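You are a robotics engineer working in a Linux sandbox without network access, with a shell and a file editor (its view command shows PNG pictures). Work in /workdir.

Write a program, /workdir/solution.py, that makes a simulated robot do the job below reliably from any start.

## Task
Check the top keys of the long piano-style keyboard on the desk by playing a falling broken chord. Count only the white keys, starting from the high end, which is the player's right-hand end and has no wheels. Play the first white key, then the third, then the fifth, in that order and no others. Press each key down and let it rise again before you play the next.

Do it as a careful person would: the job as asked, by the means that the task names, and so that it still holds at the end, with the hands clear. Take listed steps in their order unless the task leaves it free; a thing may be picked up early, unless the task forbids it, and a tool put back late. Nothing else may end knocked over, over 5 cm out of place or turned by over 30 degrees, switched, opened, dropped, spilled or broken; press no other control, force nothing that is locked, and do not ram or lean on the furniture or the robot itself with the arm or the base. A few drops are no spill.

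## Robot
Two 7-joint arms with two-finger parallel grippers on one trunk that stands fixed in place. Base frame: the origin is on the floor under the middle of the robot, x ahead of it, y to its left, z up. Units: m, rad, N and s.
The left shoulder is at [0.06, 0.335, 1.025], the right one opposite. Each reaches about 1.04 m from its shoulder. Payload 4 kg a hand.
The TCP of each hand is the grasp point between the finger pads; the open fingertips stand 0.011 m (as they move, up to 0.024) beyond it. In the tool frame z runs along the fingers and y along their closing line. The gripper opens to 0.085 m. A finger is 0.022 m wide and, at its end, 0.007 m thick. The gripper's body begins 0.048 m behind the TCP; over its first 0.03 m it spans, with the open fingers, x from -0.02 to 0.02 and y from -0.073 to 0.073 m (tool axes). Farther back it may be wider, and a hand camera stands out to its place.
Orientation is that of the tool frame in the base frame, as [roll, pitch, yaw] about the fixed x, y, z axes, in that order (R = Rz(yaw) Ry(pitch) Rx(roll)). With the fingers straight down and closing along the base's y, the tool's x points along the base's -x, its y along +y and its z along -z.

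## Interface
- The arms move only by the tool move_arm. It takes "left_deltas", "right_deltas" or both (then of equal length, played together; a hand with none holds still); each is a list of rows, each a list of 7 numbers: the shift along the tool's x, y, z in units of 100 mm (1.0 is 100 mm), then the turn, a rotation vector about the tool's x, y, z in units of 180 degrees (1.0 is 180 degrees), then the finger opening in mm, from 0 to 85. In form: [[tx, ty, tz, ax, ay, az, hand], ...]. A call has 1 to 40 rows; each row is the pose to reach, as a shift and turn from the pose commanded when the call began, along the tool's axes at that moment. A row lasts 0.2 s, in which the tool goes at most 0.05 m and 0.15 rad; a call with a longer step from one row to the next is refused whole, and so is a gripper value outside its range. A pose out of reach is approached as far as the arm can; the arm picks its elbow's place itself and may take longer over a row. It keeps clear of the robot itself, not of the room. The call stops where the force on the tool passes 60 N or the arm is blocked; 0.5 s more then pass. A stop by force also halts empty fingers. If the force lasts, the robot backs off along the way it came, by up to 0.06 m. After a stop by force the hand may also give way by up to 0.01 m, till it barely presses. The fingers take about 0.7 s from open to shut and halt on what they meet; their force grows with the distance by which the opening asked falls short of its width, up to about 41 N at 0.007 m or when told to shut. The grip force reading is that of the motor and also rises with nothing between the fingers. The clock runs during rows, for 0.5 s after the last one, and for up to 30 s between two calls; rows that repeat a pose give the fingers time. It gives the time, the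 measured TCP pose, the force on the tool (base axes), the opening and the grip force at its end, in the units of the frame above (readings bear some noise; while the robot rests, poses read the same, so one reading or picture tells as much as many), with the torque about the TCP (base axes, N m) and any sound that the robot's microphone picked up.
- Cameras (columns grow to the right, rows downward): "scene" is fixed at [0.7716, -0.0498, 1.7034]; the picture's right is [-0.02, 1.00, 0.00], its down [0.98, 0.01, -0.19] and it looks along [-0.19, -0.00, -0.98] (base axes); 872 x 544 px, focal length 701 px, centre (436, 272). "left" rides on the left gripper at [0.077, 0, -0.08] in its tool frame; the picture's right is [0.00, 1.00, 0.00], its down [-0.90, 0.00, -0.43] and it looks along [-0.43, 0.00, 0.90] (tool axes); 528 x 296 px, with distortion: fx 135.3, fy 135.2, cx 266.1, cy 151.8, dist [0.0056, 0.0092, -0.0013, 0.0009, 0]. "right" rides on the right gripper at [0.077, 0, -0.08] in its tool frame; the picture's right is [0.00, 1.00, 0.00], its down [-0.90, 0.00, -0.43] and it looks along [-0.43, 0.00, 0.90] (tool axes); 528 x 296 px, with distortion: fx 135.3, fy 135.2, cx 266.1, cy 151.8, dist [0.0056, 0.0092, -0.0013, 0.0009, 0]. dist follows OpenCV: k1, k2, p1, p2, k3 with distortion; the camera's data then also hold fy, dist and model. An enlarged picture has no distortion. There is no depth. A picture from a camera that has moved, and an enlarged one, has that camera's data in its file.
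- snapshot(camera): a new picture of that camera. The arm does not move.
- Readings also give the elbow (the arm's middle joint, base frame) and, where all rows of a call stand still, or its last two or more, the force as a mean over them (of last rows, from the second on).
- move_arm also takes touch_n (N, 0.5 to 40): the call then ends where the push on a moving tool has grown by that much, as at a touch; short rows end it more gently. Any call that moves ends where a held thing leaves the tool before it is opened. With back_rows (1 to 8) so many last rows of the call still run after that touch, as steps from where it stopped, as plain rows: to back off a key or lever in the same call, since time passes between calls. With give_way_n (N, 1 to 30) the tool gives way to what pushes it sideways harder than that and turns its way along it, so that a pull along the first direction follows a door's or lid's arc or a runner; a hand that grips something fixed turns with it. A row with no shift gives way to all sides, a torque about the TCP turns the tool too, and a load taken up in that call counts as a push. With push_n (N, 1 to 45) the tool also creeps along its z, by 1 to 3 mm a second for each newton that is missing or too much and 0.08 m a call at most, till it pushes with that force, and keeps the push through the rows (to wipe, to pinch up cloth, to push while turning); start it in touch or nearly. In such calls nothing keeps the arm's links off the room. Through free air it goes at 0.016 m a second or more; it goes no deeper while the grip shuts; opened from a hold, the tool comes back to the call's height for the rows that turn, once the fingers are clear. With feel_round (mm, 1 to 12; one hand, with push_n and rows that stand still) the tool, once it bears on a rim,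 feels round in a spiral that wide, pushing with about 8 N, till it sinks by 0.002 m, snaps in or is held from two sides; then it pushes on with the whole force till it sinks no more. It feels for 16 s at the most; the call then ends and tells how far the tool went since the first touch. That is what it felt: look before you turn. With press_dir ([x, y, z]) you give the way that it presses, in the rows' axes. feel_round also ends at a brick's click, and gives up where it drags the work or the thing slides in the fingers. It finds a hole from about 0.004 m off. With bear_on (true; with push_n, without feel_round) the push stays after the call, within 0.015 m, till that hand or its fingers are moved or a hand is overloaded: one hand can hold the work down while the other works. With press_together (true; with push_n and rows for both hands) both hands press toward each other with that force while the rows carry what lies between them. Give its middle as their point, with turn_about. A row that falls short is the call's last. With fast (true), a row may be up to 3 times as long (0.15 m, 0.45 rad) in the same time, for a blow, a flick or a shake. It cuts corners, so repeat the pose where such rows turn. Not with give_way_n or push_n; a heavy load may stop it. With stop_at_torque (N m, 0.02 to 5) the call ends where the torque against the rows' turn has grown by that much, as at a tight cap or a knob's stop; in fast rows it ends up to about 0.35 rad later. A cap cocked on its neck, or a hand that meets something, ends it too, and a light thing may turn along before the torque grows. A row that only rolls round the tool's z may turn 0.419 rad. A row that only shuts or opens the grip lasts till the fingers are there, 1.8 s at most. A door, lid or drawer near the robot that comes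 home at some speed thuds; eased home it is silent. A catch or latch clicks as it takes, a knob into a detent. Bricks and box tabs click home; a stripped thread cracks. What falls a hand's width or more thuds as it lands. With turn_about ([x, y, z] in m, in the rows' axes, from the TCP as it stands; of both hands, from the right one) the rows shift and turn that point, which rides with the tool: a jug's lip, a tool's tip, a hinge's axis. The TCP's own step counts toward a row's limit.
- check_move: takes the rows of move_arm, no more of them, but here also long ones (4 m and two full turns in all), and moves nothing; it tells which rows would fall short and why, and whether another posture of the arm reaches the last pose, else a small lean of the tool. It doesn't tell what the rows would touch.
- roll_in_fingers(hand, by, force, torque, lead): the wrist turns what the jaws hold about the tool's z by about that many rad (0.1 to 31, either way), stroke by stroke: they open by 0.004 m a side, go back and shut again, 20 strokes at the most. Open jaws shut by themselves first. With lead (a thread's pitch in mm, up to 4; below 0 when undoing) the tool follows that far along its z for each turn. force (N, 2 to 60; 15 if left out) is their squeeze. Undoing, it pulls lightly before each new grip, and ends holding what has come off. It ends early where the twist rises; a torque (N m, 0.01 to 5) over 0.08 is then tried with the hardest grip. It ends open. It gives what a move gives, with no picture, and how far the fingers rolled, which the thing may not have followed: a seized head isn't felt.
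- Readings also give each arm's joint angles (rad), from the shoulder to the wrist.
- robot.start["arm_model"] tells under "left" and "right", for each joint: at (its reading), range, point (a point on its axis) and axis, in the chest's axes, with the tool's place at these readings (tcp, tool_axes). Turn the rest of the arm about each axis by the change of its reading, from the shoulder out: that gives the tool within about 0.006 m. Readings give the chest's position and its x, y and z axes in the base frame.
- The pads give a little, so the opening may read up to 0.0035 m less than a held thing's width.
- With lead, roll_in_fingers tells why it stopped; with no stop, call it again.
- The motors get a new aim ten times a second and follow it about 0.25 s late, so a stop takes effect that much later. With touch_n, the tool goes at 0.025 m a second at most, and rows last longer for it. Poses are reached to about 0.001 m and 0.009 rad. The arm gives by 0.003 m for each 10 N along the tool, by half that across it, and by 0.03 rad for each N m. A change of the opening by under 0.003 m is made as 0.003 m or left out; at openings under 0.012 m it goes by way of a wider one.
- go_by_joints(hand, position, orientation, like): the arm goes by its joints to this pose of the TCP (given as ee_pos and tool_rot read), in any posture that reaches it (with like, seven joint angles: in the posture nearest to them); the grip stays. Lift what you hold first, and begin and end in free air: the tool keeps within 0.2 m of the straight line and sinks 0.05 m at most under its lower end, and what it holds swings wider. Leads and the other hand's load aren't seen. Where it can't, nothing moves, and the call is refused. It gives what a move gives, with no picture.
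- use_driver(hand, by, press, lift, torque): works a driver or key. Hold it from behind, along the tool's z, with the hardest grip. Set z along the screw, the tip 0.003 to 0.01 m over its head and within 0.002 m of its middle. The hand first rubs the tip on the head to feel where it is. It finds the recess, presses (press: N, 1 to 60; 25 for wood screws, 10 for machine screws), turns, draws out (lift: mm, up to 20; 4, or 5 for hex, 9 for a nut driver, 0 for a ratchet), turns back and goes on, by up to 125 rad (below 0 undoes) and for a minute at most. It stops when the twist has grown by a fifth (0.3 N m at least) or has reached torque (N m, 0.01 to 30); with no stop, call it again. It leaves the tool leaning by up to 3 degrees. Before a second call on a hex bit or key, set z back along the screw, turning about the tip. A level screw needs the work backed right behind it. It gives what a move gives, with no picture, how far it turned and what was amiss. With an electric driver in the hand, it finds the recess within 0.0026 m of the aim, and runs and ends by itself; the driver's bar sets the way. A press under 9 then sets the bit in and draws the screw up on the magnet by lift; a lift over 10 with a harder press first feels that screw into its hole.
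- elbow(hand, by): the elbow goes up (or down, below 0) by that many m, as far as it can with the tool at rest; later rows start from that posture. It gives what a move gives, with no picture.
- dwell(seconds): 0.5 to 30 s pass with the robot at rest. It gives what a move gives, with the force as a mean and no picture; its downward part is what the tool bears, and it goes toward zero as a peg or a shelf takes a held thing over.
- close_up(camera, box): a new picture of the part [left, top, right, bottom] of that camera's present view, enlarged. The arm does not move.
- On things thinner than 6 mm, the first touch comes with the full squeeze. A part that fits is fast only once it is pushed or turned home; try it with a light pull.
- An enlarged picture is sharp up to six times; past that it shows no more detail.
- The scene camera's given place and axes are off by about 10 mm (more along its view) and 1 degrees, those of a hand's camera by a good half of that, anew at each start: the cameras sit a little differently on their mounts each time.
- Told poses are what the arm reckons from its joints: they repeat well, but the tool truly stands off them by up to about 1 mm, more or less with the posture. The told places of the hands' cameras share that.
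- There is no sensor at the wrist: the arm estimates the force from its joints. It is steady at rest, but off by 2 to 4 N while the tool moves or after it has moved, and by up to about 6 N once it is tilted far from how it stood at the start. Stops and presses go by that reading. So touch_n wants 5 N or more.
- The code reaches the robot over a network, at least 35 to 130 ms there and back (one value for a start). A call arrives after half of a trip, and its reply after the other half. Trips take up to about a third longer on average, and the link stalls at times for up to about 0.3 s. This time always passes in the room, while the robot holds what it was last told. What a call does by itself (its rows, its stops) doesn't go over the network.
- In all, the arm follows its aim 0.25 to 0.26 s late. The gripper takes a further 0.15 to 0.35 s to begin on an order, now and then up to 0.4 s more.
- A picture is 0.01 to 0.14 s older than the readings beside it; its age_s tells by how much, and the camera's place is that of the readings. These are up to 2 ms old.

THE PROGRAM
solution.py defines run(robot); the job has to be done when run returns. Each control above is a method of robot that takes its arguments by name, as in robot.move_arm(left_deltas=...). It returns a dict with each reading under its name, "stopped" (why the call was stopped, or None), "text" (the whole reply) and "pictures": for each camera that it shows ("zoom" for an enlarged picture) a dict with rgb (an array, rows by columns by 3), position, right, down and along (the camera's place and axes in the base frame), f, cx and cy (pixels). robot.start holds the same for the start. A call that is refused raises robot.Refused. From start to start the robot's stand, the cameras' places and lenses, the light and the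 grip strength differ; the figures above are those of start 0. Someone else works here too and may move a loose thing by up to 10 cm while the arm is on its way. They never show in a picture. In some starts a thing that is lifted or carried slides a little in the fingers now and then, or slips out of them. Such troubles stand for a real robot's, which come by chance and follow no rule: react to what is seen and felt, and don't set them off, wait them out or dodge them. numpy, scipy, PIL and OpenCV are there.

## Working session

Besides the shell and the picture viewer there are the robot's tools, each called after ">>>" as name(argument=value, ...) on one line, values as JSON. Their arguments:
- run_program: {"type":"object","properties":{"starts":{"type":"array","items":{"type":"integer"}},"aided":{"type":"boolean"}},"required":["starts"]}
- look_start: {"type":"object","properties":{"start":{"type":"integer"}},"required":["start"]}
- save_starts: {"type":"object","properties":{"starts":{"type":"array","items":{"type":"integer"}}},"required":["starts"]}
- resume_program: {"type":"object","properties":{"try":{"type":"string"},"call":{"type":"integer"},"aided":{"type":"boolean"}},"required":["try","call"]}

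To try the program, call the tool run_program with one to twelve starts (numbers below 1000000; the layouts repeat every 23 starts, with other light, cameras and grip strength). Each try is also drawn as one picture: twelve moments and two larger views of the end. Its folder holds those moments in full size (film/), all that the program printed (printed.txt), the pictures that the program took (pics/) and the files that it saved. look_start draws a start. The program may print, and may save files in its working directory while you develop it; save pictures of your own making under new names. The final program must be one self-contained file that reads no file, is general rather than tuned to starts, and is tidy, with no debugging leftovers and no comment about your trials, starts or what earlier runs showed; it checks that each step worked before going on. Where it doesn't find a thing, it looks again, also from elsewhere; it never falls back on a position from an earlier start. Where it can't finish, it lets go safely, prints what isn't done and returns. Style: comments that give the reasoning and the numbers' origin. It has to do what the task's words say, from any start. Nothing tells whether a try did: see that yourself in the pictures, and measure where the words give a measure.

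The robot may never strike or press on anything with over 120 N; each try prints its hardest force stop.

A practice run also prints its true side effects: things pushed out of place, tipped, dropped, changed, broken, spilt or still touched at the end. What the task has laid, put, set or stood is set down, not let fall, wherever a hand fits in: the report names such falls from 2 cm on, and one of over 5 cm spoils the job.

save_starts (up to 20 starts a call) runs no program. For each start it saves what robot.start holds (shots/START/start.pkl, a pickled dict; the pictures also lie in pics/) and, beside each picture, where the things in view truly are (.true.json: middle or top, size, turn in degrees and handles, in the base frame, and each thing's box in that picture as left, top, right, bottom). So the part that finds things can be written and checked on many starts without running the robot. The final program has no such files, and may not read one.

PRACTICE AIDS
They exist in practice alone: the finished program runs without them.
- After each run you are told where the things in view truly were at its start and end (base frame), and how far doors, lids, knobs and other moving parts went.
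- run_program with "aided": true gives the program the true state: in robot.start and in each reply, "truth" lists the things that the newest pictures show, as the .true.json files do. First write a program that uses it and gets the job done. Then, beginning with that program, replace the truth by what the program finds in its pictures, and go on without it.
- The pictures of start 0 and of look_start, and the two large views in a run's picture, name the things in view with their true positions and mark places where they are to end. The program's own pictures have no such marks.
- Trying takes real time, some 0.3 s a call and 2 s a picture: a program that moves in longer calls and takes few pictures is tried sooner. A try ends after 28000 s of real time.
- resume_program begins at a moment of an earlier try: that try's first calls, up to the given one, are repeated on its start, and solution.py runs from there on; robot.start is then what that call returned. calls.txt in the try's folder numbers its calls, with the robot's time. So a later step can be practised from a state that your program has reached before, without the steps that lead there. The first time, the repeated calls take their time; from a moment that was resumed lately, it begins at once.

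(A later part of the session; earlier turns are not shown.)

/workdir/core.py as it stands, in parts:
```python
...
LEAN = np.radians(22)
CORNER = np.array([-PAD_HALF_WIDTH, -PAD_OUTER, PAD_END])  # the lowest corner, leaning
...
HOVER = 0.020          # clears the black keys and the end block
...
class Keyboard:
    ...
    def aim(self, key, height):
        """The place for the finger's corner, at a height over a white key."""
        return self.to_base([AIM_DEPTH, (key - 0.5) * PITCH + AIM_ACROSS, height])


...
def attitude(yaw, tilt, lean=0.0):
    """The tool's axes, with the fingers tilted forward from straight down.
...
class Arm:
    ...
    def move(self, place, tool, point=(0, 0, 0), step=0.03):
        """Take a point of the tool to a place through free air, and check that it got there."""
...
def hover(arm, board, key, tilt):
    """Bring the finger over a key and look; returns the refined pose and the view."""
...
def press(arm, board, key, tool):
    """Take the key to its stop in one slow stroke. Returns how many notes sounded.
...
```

View /tmp/a.png

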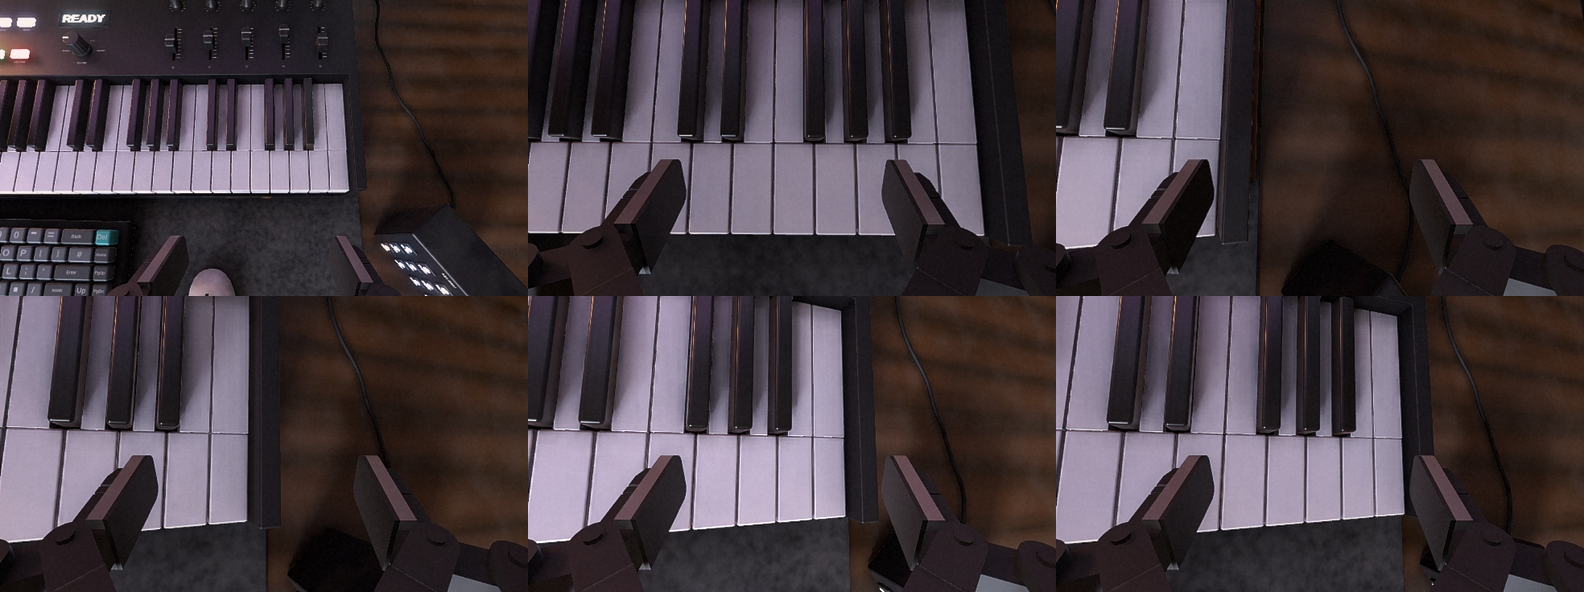

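```bash
cd /workdir; cat > window_tail.py <<'E'

def play(arm, board, tilt, played):
    global AIM_ACROSS
    base = AIM_ACROSS
    for key in (1, 3, 5):
        AIM_ACROSS = base
        board, view = hover(arm, board, key, tilt)
        tool = attitude(board.yaw, tilt, LEAN)
        for off in (-0.006, -0.005, -0.004, 0.0, 0.001, 0.002, 0.003):
            AIM_ACROSS = off
            for _ in range(2): arm.move(board.aim(key, 0.008), tool, CORNER, step=0.006)
            print('OFF', key, off, end='')
            press(arm, board, key, tool)
            arm.move(board.aim(key, HOVER), tool, CORNER, step=0.008)
E
cat core.py debug_tail.py window_tail.py > solution.py
```

```text
(no output)
```

>>> run_program(starts=[3,4], aided=true)

```text
start 3: the program ran to its end; ended at 185 s after 104 calls; force stops 0; side effects: none; picture: runs/012_start3/film.png
truly, at the start (base frame, m): C6 piano key middle [0.882, -0.145, 0.791], turned to -0.0 degrees (shut 0.0, open 3.0); A5 piano key middle [0.87, -0.099, 0.791], turned to -0.0 degrees (shut 0.0, open 3.0); F5 piano key middle [0.877, -0.052, 0.791], turned to -0.0 degrees (shut 0.0, open 3.0); shortcut pad solo button middle [0.688, -0.258, 0.806], slid to -0.0 (shut 0.0, open 0.002); shortcut pad mono button middle [0.688, -0.258, 0.786], slid to -0.0 (shut 0.0, open 0.002); shortcut pad mute button middle [0.708, -0.242, 0.806], slid to -0.0 (shut 0.0, open 0.002); shortcut pad next button middle [0.688, -0.258, 0.766], slid to -0.0 (shut 0.0, open 0.002); shortcut pad new button middle [0.708, -0.242, 0.786], slid to -0.0 (shut 0.0, open 0.002); shortcut pad mark button middle [0.729, -0.226, 0.806], slid to -0.0 (shut 0.0, open 0.002); Right typing key middle [0.68, 0.131, 0.775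], slid to -0.0 (shut 0.0, open 0.004); Down typing key middle [0.681, 0.151, 0.775], slid to -0.0 (shut 0.0, open 0.004); Left typing key middle [0.681, 0.171, 0.775], slid to -0.0 (shut 0.0, open 0.004); RCtrl typing key middle [0.682, 0.191, 0.775], slid to -0.0 (shut 0.0, open 0.004); shortcut pad back button middle [0.708, -0.242, 0.766], slid to -0.0 (shut 0.0, open 0.002); shortcut pad middle [0.735, -0.255, 0.789], turned -142.0 degrees; Menu typing key middle [0.682, 0.211, 0.775], slid to -0.0 (shut 0.0, open 0.004)
truly, at the end (base frame, m): C6 piano key middle [0.882, -0.145, 0.791], turned to -0.0 degrees (shut 0.0, open 3.0); A5 piano key middle [0.87, -0.099, 0.791], turned to -0.0 degrees (shut 0.0, open 3.0); F5 piano key middle [0.877, -0.052, 0.791], turned to -0.0 degrees (shut 0.0, open 3.0); shortcut pad solo button middle [0.688, -0.258, 0.806], slid to -0.0 (shut 0.0, open 0.002); Space typing key middle [0.685, 0.303, 0.775], slid to -0.0 (shut 0.0, open 0.004); Alt typing key middle [0.687, 0.378, 0.775], slid to -0.0 (shut 0.0, open 0.004); shortcut pad mono button middle [0.688, -0.258, 0.786], slid to -0.0 (shut 0.0, open 0.002); shortcut pad mute button middle [0.708, -0.242, 0.806], slid to -0.0 (shut 0.0, open 0.002); Fn typing key middle [0.687, 0.403, 0.775], slid to -0.0 (shut 0.0, open 0.004); V typing key middle [0.706, 0.325, 0.776], slid to -0.0 (shut 0.0, open 0.004); C typing key middle [0.706, 0.345, 0.776], slid to -0.0 (shut 0.0, open 0.004); B typing key middle [0.705, 0.305, 0.776], slid to -0.0 (shut 0.0, open 0.004); X typing key middle [0.707, 0.365, 0.776], slid to -0.0 (shut 0.0, open 0.004); Ctrl typing key middle [0.688, 0.428, 0.775], slid to -0.0 (shut 0.0, open 0.004); AltGr typing key middle [0.683, 0.231,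 0.775], slid to -0.0 (shut 0.0, open 0.004); N typing key middle [0.705, 0.285, 0.776], slid to -0.0 (shut 0.0, open 0.004)
truly, parts that move: C6 piano key turns from 0 (shut) to 3 (open) degrees: -0 at the start, -0 to 3.2 on the way, -0 at the end; A5 piano key turns from 0 (shut) to 3 (open) degrees: -0 at the start, -0 to 3.2 on the way, -0 at the end; F5 piano key turns from 0 (shut) to 3 (open) degrees: -0 at the start, -0 to 3.2 on the way, -0 at the end; shortcut pad solo button slides from 0 (shut) to 2 (open) mm: -0 at the start, -0 to -0 on the way, -0 at the end; shortcut pad mono button slides from 0 (shut) to 2 (open) mm: -0 at the start, -0 to -0 on the way, -0 at the end; shortcut pad mute button slides from 0 (shut) to 2 (open) mm: -0 at the start, -0 to -0 on the way, -0 at the end; shortcut pad next button slides from 0 (shut) to 2 (open) mm: -0 at the start, -0 to -0 on the way, -0 at the end; shortcut pad new button slides from 0 (shut) to 2 (open) mm: -0 at the start, -0 to -0 on the way, -0 at the end
ck  {'A5': 3.2, 'G5': 1.3}
 PRESS right 3 clicks 1 corner-aim [  0.3   0.2 -10.6] tilt 33.9 q [ 0.23  1.25 -0.66  0.82  1.41  1.1  -0.92]
OFF 3 0.002   stroke 114.5 [0.8396, -0.1362, 0.8334] [-0.6, 0.0, -0.2] None stopped in row 5 ( {}
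   stroke 117.9 [0.8396, -0.1356, 0.8203] [-1.9, -0.8, 1.9] click stopped in row 12  {'A5': 3.2, 'G5': 1.5}
 PRESS right 3 clicks 1 corner-aim [ -0.2   0.3 -10.7] tilt 33.9 q [ 0.24  1.25 -0.66  0.81  1.4   1.1  -0.92]
OFF 3 0.003   stroke 124.6 [0.8404, -0.1346, 0.8204] [-0.8, -1.0, 3.5] click  {'A5': 3.2, 'G5': 1.7}
 PRESS right 3 clicks 1 corner-aim [  0.5   0.3 -10.5] tilt 33.9 q [ 0.25  1.25 -0.64  0.81  1.39  1.09 -0.92]
 fit ([2.6, 1.7, 1.3], -0.16) (40, 4, np.float64(0.03), array([-0.2, -0.1, -0. ,  0. ])) (148, 25, array([1., 1., 1., 1.]))
OFF 5 -0.006   stroke 133.3 [0.8399, -0.0979, 0.8197] [-1.6, 0.1, 2.3] click  {'F5': 3.2}
 PRESS right 5 clicks 1 corner-aim [  0.2   0.5 -11.3] tilt 33.9 q [ 0.32  1.29 -0.64  0.7   1.38  1.13 -0.89]
OFF 5 -0.005   stroke 138.8 [0.8399, -0.0974, 0.83] [-0.9, 0.0, 0.9] None stopped in row 8 ( {'F5': 0.1}
   stroke 141.3 [0.8398, -0.0968, 0.8198] [0.4, 0.1, 2.5] click  {'F5': 3.2}
 PRESS right 5 clicks 1 corner-aim [  0.1   0.8 -11. ] tilt 33.9 q [ 0.32  1.3  -0.66  0.69  1.38  1.15 -0.88]
OFF 5 -0.004   stroke 148.0 [0.8401, -0.0968, 0.8202] [0.3, -1.5, 3.4] click  {'F5': 3.2}
 PRESS right 5 clicks 1 corner-aim [  0.5  -0.3 -10.6] tilt 33.9 q [ 0.33  1.3  -0.64  0.68  1.36  1.14 -0.88]
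OFF 5 0.0   stroke 155.2 [0.8401, -0.0927, 0.8202] [-0.6, -0.1, 3.3] click  {'F5': 3.2, 'E5': 0.7}
 PRESS right 5 clicks 1 corner-aim [  0.1  -0.3 -10.8] tilt 33.9 q [ 0.33  1.31 -0.65  0.66  1.37  1.15 -0.86]
OFF 5 0.001   stroke 160.8 [0.8399, -0.0917, 0.8319] [-0.7, -0.9, -0.3] None stopped in row 7 ( {}
   stroke 163.6 [0.8398, -0.0902, 0.8191] [-1.0, -0.5, 2.7] click  {'F5': 3.2, 'E5': 1.4}
 PRESS right 5 clicks 1 corner-aim [  0.    1.3 -11.8] tilt 33.9 q [ 0.34  1.3  -0.63  0.68  1.36  1.14 -0.88]
OFF 5 0.002   stroke 170.4 [0.8399, -0.0903, 0.8203] [-0.7, -0.2, 2.5] click  {'F5': 3.2, 'E5': 1.5}
 PRESS right 5 clicks 1 corner-aim [  0.4   0.1 -10.6] tilt 33.9 q [ 0.35  1.3  -0.61  0.66  1.34  1.14 -0.87]
OFF 5 0.003   stroke 177.7 [0.8394, -0.089, 0.8206] [-1.1, -0.1, 2.4] click stopped in row 15  {'F5': 3.2, 'E5': 1.7}
 PRESS right 5 clicks 1 corner-aim [ -0.5   0.2 -10.6] tilt 33.9 q [ 0.35  1.3  -0.62  0.66  1.35  1.15 -0.86]
Done: played white keys [] from the high end, each rose again.

start 4: the program ran to its end; ended at 174 s after 101 calls; force stops 0; side effects: none; picture: runs/012_start4/film.png
truly, at the start (base frame, m): C6 piano key middle [0.882, -0.045, 0.791], turned to -0.0 degrees (shut 0.0, open 3.0); A5 piano key middle [0.87, 0.001, 0.791], turned to -0.0 degrees (shut 0.0, open 3.0); F5 piano key middle [0.877, 0.048, 0.791], turned to -0.0 degrees (shut 0.0, open 3.0); shortcut pad solo button middle [0.688, -0.158, 0.806], slid to -0.0 (shut 0.0, open 0.002); shortcut pad mono button middle [0.688, -0.158, 0.786], slid to -0.0 (shut 0.0, open 0.002); shortcut pad mute button middle [0.708, -0.142, 0.806], slid to -0.0 (shut 0.0, open 0.002); shortcut pad new button middle [0.708, -0.142, 0.786], slid to -0.0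 (shut 0.0, open 0.002); shortcut pad mark button middle [0.729, -0.126, 0.806], slid to -0.0 (shut 0.0, open 0.002); shortcut pad middle [0.735, -0.155, 0.789], turned -142.0 degrees; shortcut pad bounce button middle [0.729, -0.126, 0.786], slid to -0.0 (shut 0.0, open 0.002); shortcut pad click button middle [0.749, -0.11, 0.806], slid to -0.0 (shut 0.0, open 0.002); shortcut pad zoom button middle [0.729, -0.126, 0.766], slid to -0.0 (shut 0.0, open 0.002); shortcut pad arm button middle [0.749, -0.11, 0.786], slid to -0.0 (shut 0.0, open 0.002); Right typing key middle [0.68, 0.231, 0.775], slid to -0.0 (shut 0.0, open 0.004); Down typing key middle [0.681, 0.251, 0.775], slid to -0.0 (shut 0.0, open 0.004); Left typing key middle [0.681, 0.271, 0.775], slid to -0.0 (shut 0.0, open 0.004)
truly, at the end (base frame, m): C6 piano key middle [0.882, -0.045, 0.791], turned to -0.0 degrees (shut 0.0, open 3.0); A5 piano key middle [0.87, 0.001, 0.791], turned to -0.0 degrees (shut 0.0, open 3.0); F5 piano key middle [0.877, 0.048, 0.791], turned to -0.0 degrees (shut 0.0, open 3.0); AltGr typing key middle [0.683, 0.331, 0.775], slid to -0.0 (shut 0.0, open 0.004); Menu typing key middle [0.682, 0.311, 0.775], slid to -0.0 (shut 0.0, open 0.004); RCtrl typing key middle [0.682, 0.291, 0.775], slid to -0.0 (shut 0.0, open 0.004); Left typing key middle [0.681, 0.271, 0.775], slid to -0.0 (shut 0.0, open 0.004); Space typing key middle [0.685, 0.403, 0.775], slid to -0.0 (shut 0.0, open 0.004); Down typing key middle [0.681, 0.251, 0.775], slid to -0.0 (shut 0.0, open 0.004); dot typing key middle [0.703, 0.325, 0.776], slid to -0.0 (shut 0.0, open 0.004); comma typing key middle [0.704, 0.345, 0.776], slid to -0.0 (shut 0.0, open 0.004); slash typing key middle [0.703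, 0.305, 0.776], slid to -0.0 (shut 0.0, open 0.004); M typing key middle [0.704, 0.365, 0.776], slid to -0.0 (shut 0.0, open 0.004); Right typing key middle [0.68, 0.231, 0.775], slid to -0.0 (shut 0.0, open 0.004); RShift typing key middle [0.702, 0.278, 0.776], slid to -0.0 (shut 0.0, open 0.004); N typing key middle [0.705, 0.385, 0.776], slid to -0.0 (shut 0.0, open 0.004)
truly, parts that move: C6 piano key turns from 0 (shut) to 3 (open) degrees: -0 at the start, -0 to 3.2 on the way, -0 at the end; A5 piano key turns from 0 (shut) to 3 (open) degrees: -0 at the start, -0 to 3.2 on the way, -0 at the end; F5 piano key turns from 0 (shut) to 3 (open) degrees: -0 at the start, -0 to 3.2 on the way, -0 at the end; shortcut pad solo button slides from 0 (shut) to 2 (open) mm: -0 at the start, -0 to -0 on the way, -0 at the end; shortcut pad mono button slides from 0 (shut) to 2 (open) mm: -0 at the start, -0 to -0 on the way, -0 at the end; shortcut pad mute button slides from 0 (shut) to 2 (open) mm: -0 at the start, -0 to -0 on the way, -0 at the end; shortcut pad new button slides from 0 (shut) to 2 (open) mm: -0 at the start, -0 to -0 on the way, -0 at the end; shortcut pad mark button slides from 0 (shut) to 2 (open) mm: -0 at the start, -0 to -0 on the way, -0 at the end
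6  1.34 -0.95  0.74  1.1   0.74 -0.95]
OFF 3 0.0   stroke 95.2 [0.8393, -0.0398, 0.8181] [0.6, 2.2, 0.6] click  {'A5': 3.2}
 PRESS left 3 clicks 1 corner-aim [ -0.6  -0.1 -11.1] tilt 30.0 q [ 0.16  1.33 -0.93  0.75  1.08  0.73 -0.95]
OFF 3 0.001   stroke 101.8 [0.8395, -0.0388, 0.8179] [1.8, -0.7, -0.1] click  {'A5': 3.2, 'G5': 0.4}
 PRESS left 3 clicks 1 corner-aim [ -0.5   0.  -11.1] tilt 30.0 q [ 0.16  1.33 -0.93  0.75  1.09  0.73 -0.95]
OFF 3 0.002   stroke 108.2 [0.8396, -0.0374, 0.8181] [2.8, 0.2, 1.2] click  {'A5': 3.2, 'G5': 0.9}
 PRESS left 3 clicks 1 corner-aim [  0.1   0.2 -11.3] tilt 30.0 q [ 0.14  1.33 -0.96  0.76  1.12  0.72 -0.95]
OFF 3 0.003   stroke 114.5 [0.8402, -0.0364, 0.8182] [1.4, 1.3, -0.3] click  {'A5': 3.2, 'G5': 1.3}
 PRESS left 3 clicks 1 corner-aim [  0.3   0.2 -11.1] tilt 30.0 q [ 0.15  1.33 -0.93  0.76  1.1   0.72 -0.96]
 fit ([1.3, 0.1, -0.3], -0.05) (39, 4, np.float64(0.01), array([-0.4, -0.1, -0.1,  0.1])) (140, 20, array([1., 1., 1., 1.]))
OFF 5 -0.006   stroke 125.7 [0.8388, -0.0001, 0.8183] [2.6, 1.9, -1.4] click, click stopped in row 14  {'F5': 3.2}
 PRESS left 5 clicks 2 corner-aim [ -0.4   0.  -10.8] tilt 30.0 q [ 0.06  1.3  -0.95  0.86  1.1   0.69 -0.94]
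OFF 5 -0.005   stroke 132.4 [0.84, 0.0012, 0.8181] [3.8, 1.8, -0.9] click  {'F5': 3.2}
 PRESS left 5 clicks 1 corner-aim [  0.4   0.4 -10.9] tilt 30.0 q [ 0.07  1.3  -0.92  0.85  1.08  0.69 -0.94]
OFF 5 -0.004   stroke 138.9 [0.8403, 0.0018, 0.8178] [1.4, 2.2, -0.1] click  {'F5': 3.2}
 PRESS left 5 clicks 1 corner-aim [  0.7   0.  -11.1] tilt 30.0 q [ 0.07  1.3  -0.93  0.85  1.09  0.69 -0.95]
OFF 5 0.0   stroke 145.5 [0.8392, 0.0054, 0.8183] [0.7, 1.4, -0.4] click stopped in row 14  {'F5': 3.2}
 PRESS left 5 clicks 1 corner-aim [  0.1  -0.6 -10.9] tilt 30.0 q [ 0.06  1.29 -0.92  0.87  1.08  0.67 -0.93]
OFF 5 0.001   stroke 152.1 [0.8394, 0.0068, 0.8184] [1.0, -0.4, 0.1] click  {'F5': 3.2}
 PRESS left 5 clicks 1 corner-aim [  0.2  -0.  -10.6] tilt 30.0 q [ 0.06  1.28 -0.9   0.87  1.05  0.66 -0.92]
OFF 5 0.002   stroke 158.6 [0.8396, 0.0079, 0.8185] [-0.1, 0.1, 0.3] click  {'F5': 3.2, 'E5': 0.8}
 PRESS left 5 clicks 1 corner-aim [  0.4  -0.1 -10.8] tilt 30.0 q [ 0.05  1.29 -0.92  0.87  1.06  0.66 -0.92]
OFF 5 0.003   stroke 166.0 [0.84, 0.0089, 0.8182] [1.7, 0.9, 0.8] click  {'F5': 3.2, 'E5': 1.2}
 PRESS left 5 clicks 1 corner-aim [  0.8  -0.1 -11. ] tilt 30.0 q [ 0.06  1.28 -0.89  0.88  1.04  0.66 -0.92]
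Done: played white keys [] from the high end, each rose again.
```

```bash
cd /workdir && cat core.py
```

```text
"""Play white keys 1, 3 and 5, counted from the high end of the piano keyboard.

The scene camera finds the keyboard's high end. One hand then looks from close by,
measures its camera's mounting error on its own fingertips, and plays each key with
a single finger of the open gripper, checking by sight, sound and touch as it goes.
"""
import copy

import cv2
import numpy as np
from scipy.ndimage import gaussian_filter1d, map_coordinates
from scipy.optimize import least_squares, minimize
from scipy.spatial.transform import Rotation

CHORD = (1, 3, 5)

# The keyboard, in metres. Its frame has the origin at the front corner of the highest
# key's top, x away from the player, y toward the low end and z up.
PITCH = 0.0228         # from one white key to the next
WHITE_FRONT = 0.050    # length of the white keys' wide part, before the black keys
BLACK_WIDTH = 0.012
BLACK_HEIGHT = 0.010
TRAVEL = 0.0105        # from the keys' top to the finger's corner on a key fully down
# Gap n lies after the n-th white key. Down from a top C, the gaps C-B (1) and F-E (5)
# have no black key, and so on in every octave.
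PLAIN_GAPS = (1, 5)

# The open gripper, in the tool frame (from the robot's description).
OPENING_MM = 85
PAD_INNER, PAD_OUTER = 0.0427, 0.0496
PAD_HALF_WIDTH, PAD_END = 0.011, 0.011
# Shut, the fingers are as wide as a key just behind their pads and would dip its
# neighbours, so one finger plays. The hand leans sideways, which puts the other finger
# 0.092 m * sin(LEAN) = 35 mm higher: clear of the black keys and of the 14 mm block at
# the keyboard's end even with a key down. It leans toward the low end, off that block.
LEAN = np.radians(22)
CORNER = np.array([-PAD_HALF_WIDTH, -PAD_OUTER, PAD_END])  # the lowest corner, leaning
BETWEEN_TIPS = np.array([0.0, 0.0, PAD_END])
# Leaning, the finger spreads further to the low side of its corner than to the high.
AIM_ACROSS = -0.002
AIM_DEPTH = 0.022      # the pad's 22 mm then lie between front edge and black keys
HOVER = 0.020          # clears the black keys and the end block

# Parts of the hand camera's picture (left, top, right, bottom) to enlarge.
WIDE_BOX = [96, 20, 436, 211]
NEAR_BOX = [146, 100, 386, 235]


class Trouble(Exception):
    """A step failed before any harm was done; looking afresh may put it right."""


class Spoiled(Exception):
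    """Something happened that playing on would not put right."""


def turn(axis, angle):
    return Rotation.from_euler(axis, angle).as_matrix()


def grid(xs, ys, z=0.0):
    """Points [len(xs), len(ys), 3] of a level plane."""
    x, y = np.meshgrid(xs, ys, indexing="ij")
    return np.stack([x, y, np.full_like(x, z)], axis=-1)


def has_black_key(gap):
    return gap > 0 and gap % 7 not in PLAIN_GAPS


class Keyboard:
    """Where the keyboard's frame lies in the base frame."""

    def __init__(self, origin, yaw):
        self.origin, self.yaw = np.asarray(origin, float), yaw
        self.axes = turn("z", yaw)

    def to_base(self, points):
        return self.origin + np.asarray(points) @ self.axes.T

    def aim(self, key, height):
        """The place for the finger's corner, at a height over a white key."""
        return self.to_base([AIM_DEPTH, (key - 0.5) * PITCH + AIM_ACROSS, height])


class View:
    """A picture without distortion, and the camera that took it."""

    def __init__(self, picture):
        self.grey = picture["rgb"].astype(np.float32).mean(axis=2)
        self.position = np.array(picture["position"], float)
        self.axes = np.column_stack([picture[k] for k in ("right", "down", "along")])
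        self.f = picture["f"]
        self.centre = np.array([picture["cx"], picture["cy"]]) - 0.5

    def correct(self, error):
        """Apply a mounting error: a shift along the camera's axes, and a roll."""
        self.position = self.position + self.axes @ error[:3]
        self.axes = self.axes @ turn("z", error[3])

    def project(self, points):
        seen = (points - self.position) @ self.axes
        return self.centre + self.f * seen[..., :2] / np.maximum(seen[..., 2:], 1e-3)

    def read(self, pixels):
        """Brightness at pixels; NaN outside the picture and where it is masked."""
        return map_coordinates(self.grey, [pixels[..., 1], pixels[..., 0]],
                               order=1, cval=np.nan)

    def sample(self, points):
        return self.read(self.project(points))

    def mask_fingers(self, tcp, tool):
        """Blank out the fingers: each a pad and a wider link behind it, plus 1 mm."""
        mask = np.zeros(self.grey.shape, np.uint8)
        boxes = [(0.012, PAD_INNER - 0.001, PAD_OUTER + 0.001, 0.012),
                 (0.012, PAD_INNER - 0.001, 0.058, 0.005),
                 (0.021, 0.030, 0.078, -0.024)]
        for side in (-1, 1):
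            for half, inner, outer, end in boxes:
                box = np.array([[x, side * y, z] for x in (-half, half)
                                for y in (inner, outer) for z in (-0.06, end)])
                outline = self.project(tcp + box @ tool.T).round().astype(np.int32)
                cv2.fillConvexPoly(mask, cv2.convexHull(outline), 1)
        self.grey[mask > 0] = np.nan


# ---------------------------------------------------------------- finding the keyboard

def search_keyboard(view, heights, radius):
    """Match a drawing of the top octave to the view, seen as if from straight above.

    The drawing includes the dark end block on the player's right, which tells the high
    end from the other octaves and from the low end. The key pitch fixes the scale, and
    with it the height. Returns the best pose, to a few mm and 2 degrees.
    """
    cell, before, beyond = 0.002, 0.016, 0.016
    drawing = grid(np.arange(-before, 0.085, cell), np.arange(-beyond, 8.2 * PITCH, cell))
    x, y = drawing[..., 0] + 1e-6, drawing[..., 1] + 1e-6
    white = (x > 0) & (y > 0)
    for gap in filter(has_black_key, range(9)):
        white &= (x < WHITE_FRONT) | (abs(y - gap * PITCH) > BLACK_WIDTH / 2)
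    template = cv2.GaussianBlur(white.astype(np.float32), (0, 0), 1.0)

    # Heights are tried in steps of 2 % of the camera's distance: 2 mm at the drawing's ends.
    far, near = view.position[2] - min(heights), view.position[2] - max(heights)
    drops = np.geomspace(near, far, int(np.log(far / near) / 0.02) + 2)
    grey = cv2.GaussianBlur(view.grey, (0, 0), 0.5 * cell * view.f / drops.mean())
    size = int(2 * radius / cell)
    square = np.float32([[0, 0], [size, 0], [size, size], [0, size]])
    best_score, best = -1.0, None
    for drop in drops:
        middle = view.position - view.axes[:, 2] * drop / view.axes[2, 2]
        for yaw in np.radians(np.arange(-32, 33, 4)):
            plane = Keyboard(middle - turn("z", yaw) @ [radius, radius, 0], yaw)
            patch = (size / 2 + (square - size / 2) / 10).astype(np.float32)
            pixels = view.project(plane.to_base(np.c_[patch[:, ::-1] * cell, np.zeros(4)]))
            warp = cv2.getPerspectiveTransform(patch, pixels.astype(np.float32))
            top = cv2.warpPerspective(grey, warp, (size, size), borderMode=cv2.BORDER_REPLICATE,
                                      flags=cv2.INTER_LINEAR | cv2.WARP_INVERSE_MAP)
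            _, score, _, (col, row) = cv2.minMaxLoc(
                cv2.matchTemplate(top, template, cv2.TM_CCOEFF_NORMED))
            if score > best_score:
                corner = [row * cell + before, col * cell + beyond, 0]
                best_score, best = score, Keyboard(plane.to_base(corner), yaw)
    search_keyboard.score = best_score
    return best


def shades(view, board):
    """The brightness of white and of black keys, or None if the pose doesn't fit the view.

    Four sets of spots must each look as the pose predicts: white keys, white just before
    each black key, black keys and the end block. So a pose that is off by a key, by an
    octave or by 1 cm in depth fails.
    """
    blacks = [gap * PITCH for gap in range(8) if has_black_key(gap)]
    spots = [
        grid([0.010, 0.025, 0.040], (np.arange(8) + 0.5) * PITCH),
        grid([WHITE_FRONT - 0.010], np.add.outer(blacks, [-0.004, 0.004]).ravel()),
        grid(WHITE_FRONT + np.array([0.010, 0.020]), blacks, BLACK_HEIGHT / 2),
        grid([0.030, 0.045, 0.060, 0.075], [-0.009]),
    ]
    values = [view.sample(board.to_base(s)).ravel() for s in spots]
    values = [v[np.isfinite(v)] for v in values]
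    if min(map(len, values)) < 2:
        return None
    white, black = np.median(values[0]), np.median(values[2])
    # The divide lies low, as the hand's shadow can dim white keys to half.
    divide = black + 0.35 * (white - black)
    right = [np.mean((v > divide) == bright) for v, bright in zip(values, (1, 1, 0, 0))]
    shades.last = (round(white), round(black), np.round(right, 2))
    return (white, black) if white > 1.5 * black and min(right) >= 0.7 else None


def find_gaps(view, board, white):
    """Points on the thin dark lines between white keys, as (gap, point in the base frame)."""
    step = 0.00025
    across = np.arange(-0.007, 0.007, step)
    found = []
    for gap in range(1, 9):
        last = WHITE_FRONT - 0.004 if has_black_key(gap) else 0.09
        for depth in np.arange(0.008, last, 0.006):
            patch = grid(depth + np.linspace(-0.002, 0.002, 9), gap * PITCH + across)
            profile = view.sample(board.to_base(patch)).mean(axis=0)
            if np.isnan(profile).any() or min(profile[0], profile[-1]) < 0.5 * white:
                continue
            dip = gaussian_filter1d(profile, 8) - gaussian_filter1d(profile, 2)
            i = np.argmax(dip)
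            if dip[i] > 0.02 * white and 4 < i < len(across) - 5:
                found.append((gap, board.to_base([depth, gap * PITCH + across[i], 0])))
    return found


def find_fronts(view, board, white):
    """A point on the front edge of each white key in sight, as {key: point}."""
    step = 0.00025
    depths = np.arange(-0.007, 0.007, step)
    found = {}
    for key in range(1, 9):
        middle = (key - 0.5) * PITCH
        patch = grid(depths, middle + np.linspace(-0.005, 0.005, 21))
        profile = view.sample(board.to_base(patch)).mean(axis=1)
        if np.isfinite(profile).all() and profile[-1] - profile[0] > 0.3 * white:
            i = np.argmax(gaussian_filter1d(profile, 2, order=1))
            found[key] = board.to_base([depths[i], middle, 0])
    return found


def fit_keyboard(view, board, trust):
    """Refine a pose on the gaps and front edges in the view; None if it doesn't fit.

    trust is how well the given depth, height and (per 0.1 m) yaw are known already. It
    keeps them steady where the fingers hide most edges; across the keys the view decides.
    """
    start = board
    for _ in range(3):
        levels = shades(view, board)
        if levels is None:
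            return None
        gaps, fronts = find_gaps(view, board, levels[0]), find_fronts(view, board, levels[0])
        if len(gaps) < 6:
            return None
        rays = np.array([p for _, p in gaps] + list(fronts.values())) - view.position
        wanted = np.array([gap * PITCH for gap, _ in gaps] + [0.0] * len(fronts))
        axis = np.array([1] * len(gaps) + [0] * len(fronts))

        def moved(change):
            return Keyboard(start.to_base(change[:3]), start.yaw + change[3] / 0.1)

        def misses(change):
            trial = moved(change)
            hits = view.position + rays * ((trial.origin[2] - view.position[2]) / rays[:, 2:])
            local = (hits - trial.origin) @ trial.axes
            return (local[np.arange(len(axis)), axis] - wanted) / 0.0004  # an edge's scatter

        change = least_squares(lambda c: np.r_[misses(c), c[[0, 2, 3]] / trust], np.zeros(4),
                               loss="soft_l1", x_scale=0.001).x
        board = moved(change)
    fit_keyboard.last = (len(gaps), len(fronts), np.round(np.median(abs(misses(change))) * 0.4, 2), np.round(change * 1000, 1))
    return board if np.median(abs(misses(change))) < 2 else None


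def has_risen(view, board, key):
    """Whether a key's front edge is in line with its neighbours'.

    The camera stands about 40 mm behind that edge and 150 mm over it, so the edge of a
    key that stayed down would seem set back by 2.5 mm. Half of that is allowed.
    """
    fronts = find_fronts(view, board, shades(view, board)[0])
    depth = {k: (p - board.origin) @ board.axes[:, 0] for k, p in fronts.items()}
    beside = [depth[k] for k in (key - 1, key + 1) if k in depth]
    has_risen.last = {k: round(d * 1000, 2) for k, d in depth.items()}
    return key in depth and bool(beside) and depth[key] - np.mean(beside) < 0.0012


# ------------------------------------------------------- the hand camera's mounting error

def fingertip_edges():
    """Points [edge, point, 3] on the pads' outline from the camera, and their outward normals."""
    t = np.linspace(0, 1, 9)[:, None]
    edges, normals = [], []
    for side in (-1, 1):
        # The pad's corners are rounded by about 4 mm; its top outline lies on that round.
        for a, b, outward in (
                ([0.0102, PAD_INNER + 0.001, 0.0093], [0.0102, PAD_OUTER - 0.002, 0.0093], [0.8, 0, 0.6]),
                ([0.006, PAD_INNER, PAD_END], [-0.006, PAD_INNER, PAD_END], [0, -1, 0]),
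                ([PAD_HALF_WIDTH, PAD_OUTER, 0.006], [PAD_HALF_WIDTH, PAD_OUTER, 0.0], [0.7, 0.7, 0])):
            edges.append((np.array(a) * (1 - t) + np.array(b) * t) * [1, side, 1])
            normals.append(np.array([outward]) * [1, side, 1])
    return np.array(edges), np.array(normals)


def measure_mounting(view, tcp, tool):
    """The camera's error, from the dark fingertips against white keys; None if unclear.

    The camera may sit 1 cm or more off its told place, and the finger has under 4 mm to
    spare on each side. With the error measured at the fingertips, what remains of it
    hardly matters for a key just under them.
    """
    edges, normals = fingertip_edges()
    points = (tcp + edges @ tool.T - view.position) @ view.axes
    normals = normals @ tool.T @ view.axes
    white = np.percentile(view.grey, 90)
    smooth = cv2.GaussianBlur(view.grey, (0, 0), 1.0) / white

    def contrasts(shifts, roll, margin):
        """Outside minus inside brightness for each shift and edge."""
        sides = []
        for offset in (margin, -margin):
            seen = (points + offset * normals - shifts[:, None, None, :]) @ turn("z", roll)
            pixels = view.centre + view.f * seen[..., :2] / seen[..., 2:]
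            sides.append(map_coordinates(smooth, [pixels[..., 1], pixels[..., 0]], order=1))
        return (sides[0] - sides[1]).mean(axis=2)

    # A coarse search over four times the usual error, then a fine one. The root favours
    # a place where all six edges show over one where a few are strong.
    span = np.arange(-0.024, 0.0241, 0.0015)
    shifts = np.stack(np.meshgrid(span, span, span), axis=-1).reshape(-1, 3)
    coarse = shifts[np.argmax(np.sqrt(contrasts(shifts, 0.0, 0.0015).clip(0)).sum(axis=1))]
    error = np.r_[coarse, 0.0]
    for margin in (0.001, 0.0005):
        error = minimize(lambda e: -contrasts(e[None, :3], e[3], margin).sum(), error,
                         method="Nelder-Mead",
                         options={"xatol": 1e-5, "initial_simplex": error + np.r_[
                             np.zeros((1, 4)), np.diag([0.001, 0.001, 0.002, 0.01])]}).x
    measure_mounting.last = (np.round(error * 1000, 1), contrasts(error[None, :3], error[3], 0.001)[0].round(2))
    return error if contrasts(error[None, :3], error[3], 0.001).min() > 0.15 else None


# ----------------------------------------------------------------------------- the arms

def attitude(yaw, tilt, lean=0.0):
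    """The tool's axes, with the fingers tilted forward from straight down.

    The hand camera (on the tool's +x) is on top: from there it sees fingertips and keys
    together, and it is well clear of the things that lie before the keyboard.
    """
    return turn("z", yaw) @ turn("x", -lean) @ turn("y", -tilt) @ np.diag([1.0, -1.0, -1.0])


class Arm:
    def __init__(self, robot, side):
        self.robot, self.side = robot, side
        model = robot.start["arm_model"][side]
        joints = np.array(model["point"])
        self.shoulder = joints[1] + robot.start["chest position"]
        self.span = np.linalg.norm(joints[3] - joints[1]) + np.linalg.norm(joints[5] - joints[3])
        self.hand_length = np.linalg.norm(model["tcp"] - joints[5])
        self.camera_error = None
        self.update(robot.start)
        camera = View(robot.start["pictures"][side])
        self.camera_place = (camera.position - self.tcp) @ self.tool  # as told, in the tool frame
        self.camera_axes = self.tool.T @ camera.axes

    def update(self, reply):
        self.tcp = np.array(reply[self.side + "_ee_pos"])
        self.tool = turn("xyz", reply[self.side + "_tool_rot"])
        self.joints = np.array(reply[self.side + "_joint angles"])
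        return reply

    def corner(self):
        return self.tcp + self.tool @ CORNER

    def least_tilt(self, board):
        """The smallest forward tilt that brings the keys in reach, or None.

        Tilting draws the wrist back toward the shoulder. 3 % of the arm's span is kept in
        hand, so that the elbow stays bent; past 50 degrees the hand would hang too low.
        """
        for tilt in np.radians(np.arange(30, 51)):
            tool = attitude(board.yaw, tilt, LEAN)
            wrists = [board.aim(key, HOVER) - tool @ (CORNER + [0, 0, self.hand_length])
                      for key in (min(CHORD), max(CHORD) + 1)]
            if np.linalg.norm(wrists - self.shoulder, axis=1).max() < 0.97 * self.span:
                return tilt
        return None

    def send(self, tcp, tool, step, **options):
        """One straight move, in rows of the given length (or longer, to fit 40 rows)."""
        shift = self.tool.T @ (tcp - self.tcp)
        spin = Rotation.from_matrix(self.tool.T @ tool).as_rotvec()
        count = int(min(40, 1 + max(np.linalg.norm(shift) / step, np.linalg.norm(spin) / 0.1)))
        rows = [[*(shift / 0.1 * part), *(spin / np.pi * part), OPENING_MM]
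                for part in np.linspace(0, 1, count + 1)[1:]]
        return self.update(self.robot.move_arm(**{self.side + "_deltas": rows}, **options))

    def move(self, place, tool, point=(0, 0, 0), step=0.03):
        """Take a point of the tool to a place through free air, and check that it got there."""
        tcp = place - tool @ point
        reply = self.send(tcp, tool, step)
        askew = Rotation.from_matrix(self.tool.T @ tool).magnitude()
        if reply["stopped"] or np.linalg.norm(self.tcp - tcp) > 0.006 or askew > 0.04:
            raise Trouble(f"the {self.side} hand fell short of its goal ({reply['stopped']})")
        return reply

    def roll_camera_up(self):
        """Half a turn of the last joint, toward the middle of its range, if it is needed."""
        if self.tool[0, 0] < 0:
            like = self.joints.copy()
            like[6] -= np.pi * np.sign(like[6])
            rolled = Rotation.from_matrix(self.tool @ turn("z", np.pi)).as_euler("xyz")
            self.update(self.robot.go_by_joints(hand=self.side, position=self.tcp.tolist(),
                                                orientation=rolled.tolist(), like=like.tolist()))
            if self.tool[0, 0] < 0:
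                raise Trouble(f"the {self.side} wrist did not roll")

    def withdraw(self):
        """Straight up off the keys, then back to rest before its shoulder, out of the way."""
        rest = self.shoulder + [0.42, 0.0, 0.03]
        if self.tcp[2] < rest[2] - 0.15:
            self.send(self.tcp + [-0.01, 0, 0.04], self.tool, 0.02)
            self.send(self.tcp + [-0.06, 0, 0.08], self.tool, 0.03)
        # The hand turns as the arm swings, which keeps the wrist off its joint limits.
        reach = self.tcp - self.shoulder
        tool = attitude(0, 0) if self.tool[0, 0] > 0 else turn("z", -np.arctan2(reach[1], reach[0])) @ self.tool
        self.move(rest, tool, step=0.04)

    def look(self, box):
        """An enlarged picture. It comes without readings, but its camera tells the tool's pose."""
        view = View(self.robot.close_up(camera=self.side, box=box)["pictures"]["zoom"])
        self.tool = Rotation.from_matrix(view.axes @ self.camera_axes.T).as_matrix()
        self.tcp = view.position - self.tool @ self.camera_place
        return view

    def look_past_fingers(self):
        view = self.look(NEAR_BOX)
        view.correct(self.camera_error)
        view.mask_fingers(self.tcp, self.tool)
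        return view


# ------------------------------------------------------------------------------ the job

def find_roughly(robot, arms):
    """The keyboard's pose to a few cm: from the scene camera, else from the hands."""
    desk_heights = (0.65, 0.95)
    view = View(robot.snapshot(camera="scene")["pictures"]["scene"])
    board = search_keyboard(view, desk_heights, 0.6)
    if shades(view, board):
        return board
    for arm in arms:
        arm.roll_camera_up()
        arm.move(arm.shoulder * [1, 0.4, 1] + [0.55, 0, 0.03], attitude(0, np.radians(45)))
        view = arm.look([0, 0, 528, 296])
        arm.withdraw()
        board = search_keyboard(view, desk_heights, 0.6)
        if shades(view, board):
            return board
    raise Trouble("the keyboard's high end is not to be seen")


def survey(arm, rough, tilt):
    """The pose as the hand camera sees it, from high enough for any error of the rough one."""
    arm.move(rough.to_base([-0.06, 4.5 * PITCH, 0.12]), attitude(rough.yaw, tilt), BETWEEN_TIPS)
    view = arm.look(WIDE_BOX)
    heights = rough.origin[2] + np.array([-0.07, 0.09])
    board = fit_keyboard(view, search_keyboard(view, heights, 0.35), trust=0.02)
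    if board is None:
        raise Trouble("the hand camera does not find the keyboard")
    return board


def calibrate(arm, board, tilt):
    """Measure the camera's error with both fingertips before white keys; returns the true pose.

    If black keys or the desk lie behind a fingertip, the hand shifts and looks again. The
    fingers stay put in the picture, so the brightest of all looks shows their outline.
    """
    tool, backdrop = attitude(board.yaw, tilt), 0
    # Aim the line of sight through the fingertips at the middle of the keys' wide part.
    sight = tool @ (BETWEEN_TIPS - arm.camera_place)
    tips = board.to_base([WHITE_FRONT / 2, 4.5 * PITCH, 0]) + sight * 0.05 / sight[2]
    for shift in (0.0, -0.015, 0.015):
        arm.move(tips + shift * board.axes[:, 0], tool, BETWEEN_TIPS, step=0.02)
        view = arm.look(NEAR_BOX)
        outline = copy.copy(view)
        outline.grey = backdrop = np.maximum(backdrop, view.grey)
        error = measure_mounting(outline, arm.tcp, arm.tool)
        if error is not None:
            break
    else:
        raise Trouble("the fingertips do not stand out against the keys")
    arm.camera_error = error
    board = Keyboard(board.origin + view.axes @ error[:3], board.yaw)
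    view.correct(error)
    view.mask_fingers(arm.tcp, arm.tool)
    board = fit_keyboard(view, board, trust=0.02)
    if board is None:
        raise Trouble("the keyboard is not where it was just seen")
    return board


def hover(arm, board, key, tilt):
    """Bring the finger over a key and look; returns the refined pose and the view."""
    arm.move(board.aim(key, HOVER), attitude(board.yaw, tilt, LEAN), CORNER, step=0.02)
    view = arm.look_past_fingers()
    board = fit_keyboard(view, board, trust=0.001)
    if board is None:
        raise Trouble(f"the keys around key {key} are not where they were seen")
    return board, view


def press(arm, board, key, tool):
    """Take the key to its stop in one slow stroke. Returns how many notes sounded.

    A key's spring is too weak to feel, but the key clicks two thirds of the way down and
    its stop can be felt. The stroke ends at that touch or 2 mm past where the stop should
    be, as a harder push makes the finger skid; it goes on if the key hasn't shown both signs.
    """
    clicks = stalls = 0
    for depth in TRAVEL + np.array([0.002, 0.004, 0.006, 0.008]):
        goal = board.aim(key, -depth)
        reply = arm.send(goal - tool @ CORNER, tool, 0.0015, touch_n=5)
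        clicks += str(reply.get("heard")).count("click")
        if reply["stopped"] or arm.corner()[2] - goal[2] > 0.001:
            stalls += 1
            if clicks or stalls == 2:
                break
    return clicks


def play(arm, board, tilt, played):
    """Play the keys of the chord that are not yet in played, and add them to it."""
    while True:
        to_play = [key for key in CHORD if key not in played]
        # From over the next key, or one key on after the last, the played key is in view.
        key = to_play[0] if to_play else played[-1] + 1
        board, view = hover(arm, board, key, tilt)
        if played and not has_risen(view, board, played[-1]):
            raise Trouble(f"key {played[-1]} was not seen to rise again")
        if not to_play:
            return
        tool = attitude(board.yaw, tilt, LEAN)
        # Line up just over the key, so that the stroke itself is straight down.
        for _ in range(4):
            arm.move(board.aim(key, 0.008), tool, CORNER, step=0.006)
            across = (arm.corner() - board.aim(key, 0)) @ board.axes[:, 1]
            if abs(across) < 0.001:
                break
        else:
            raise Trouble(f"the finger does not line up with key {key}")
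        clicks = press(arm, board, key, tool)
        if clicks:
            played.append(key)
        reply = arm.move(board.aim(key, HOVER), tool, CORNER, step=0.008)
        clicks += str(reply.get("heard")).count("click")
        if clicks == 0:
            raise Trouble(f"key {key} did not sound")
        if clicks > 1:
            raise Spoiled(f"{clicks} notes sounded at key {key}")


def attempt(robot, arms, played):
    """Find the keyboard afresh and play what is left, with the hand that reaches it best."""
    rough = find_roughly(robot, arms)
    arm = min(arms, key=lambda a: a.least_tilt(rough) or np.inf)
    try:
        arm.roll_camera_up()
        tilt = arm.least_tilt(rough) or np.radians(45)
        board = calibrate(arm, survey(arm, rough, tilt), tilt)
        tilt = arm.least_tilt(board)
        if tilt is None:
            raise Trouble(f"the keys are out of the {arm.side} hand's reach")
        play(arm, board, tilt, played)
    finally:
        arm.withdraw()


def run(robot):
    arms = [Arm(robot, "right"), Arm(robot, "left")]
    played = []
    for _ in range(4):
        try:
            for arm in arms:
                arm.withdraw()
            attempt(robot, arms, played)
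        except (Trouble, robot.Refused) as trouble:
            print(f"Starting over from a distance: {trouble}.")
        except Spoiled as fault:
            print(f"Stopped: {fault}.")
            break
        else:
            print(f"Done: played white keys {played} from the high end, each rose again.")
            return
    print(f"Not done: of white keys {list(CHORD)}, those played are {played}.")
```

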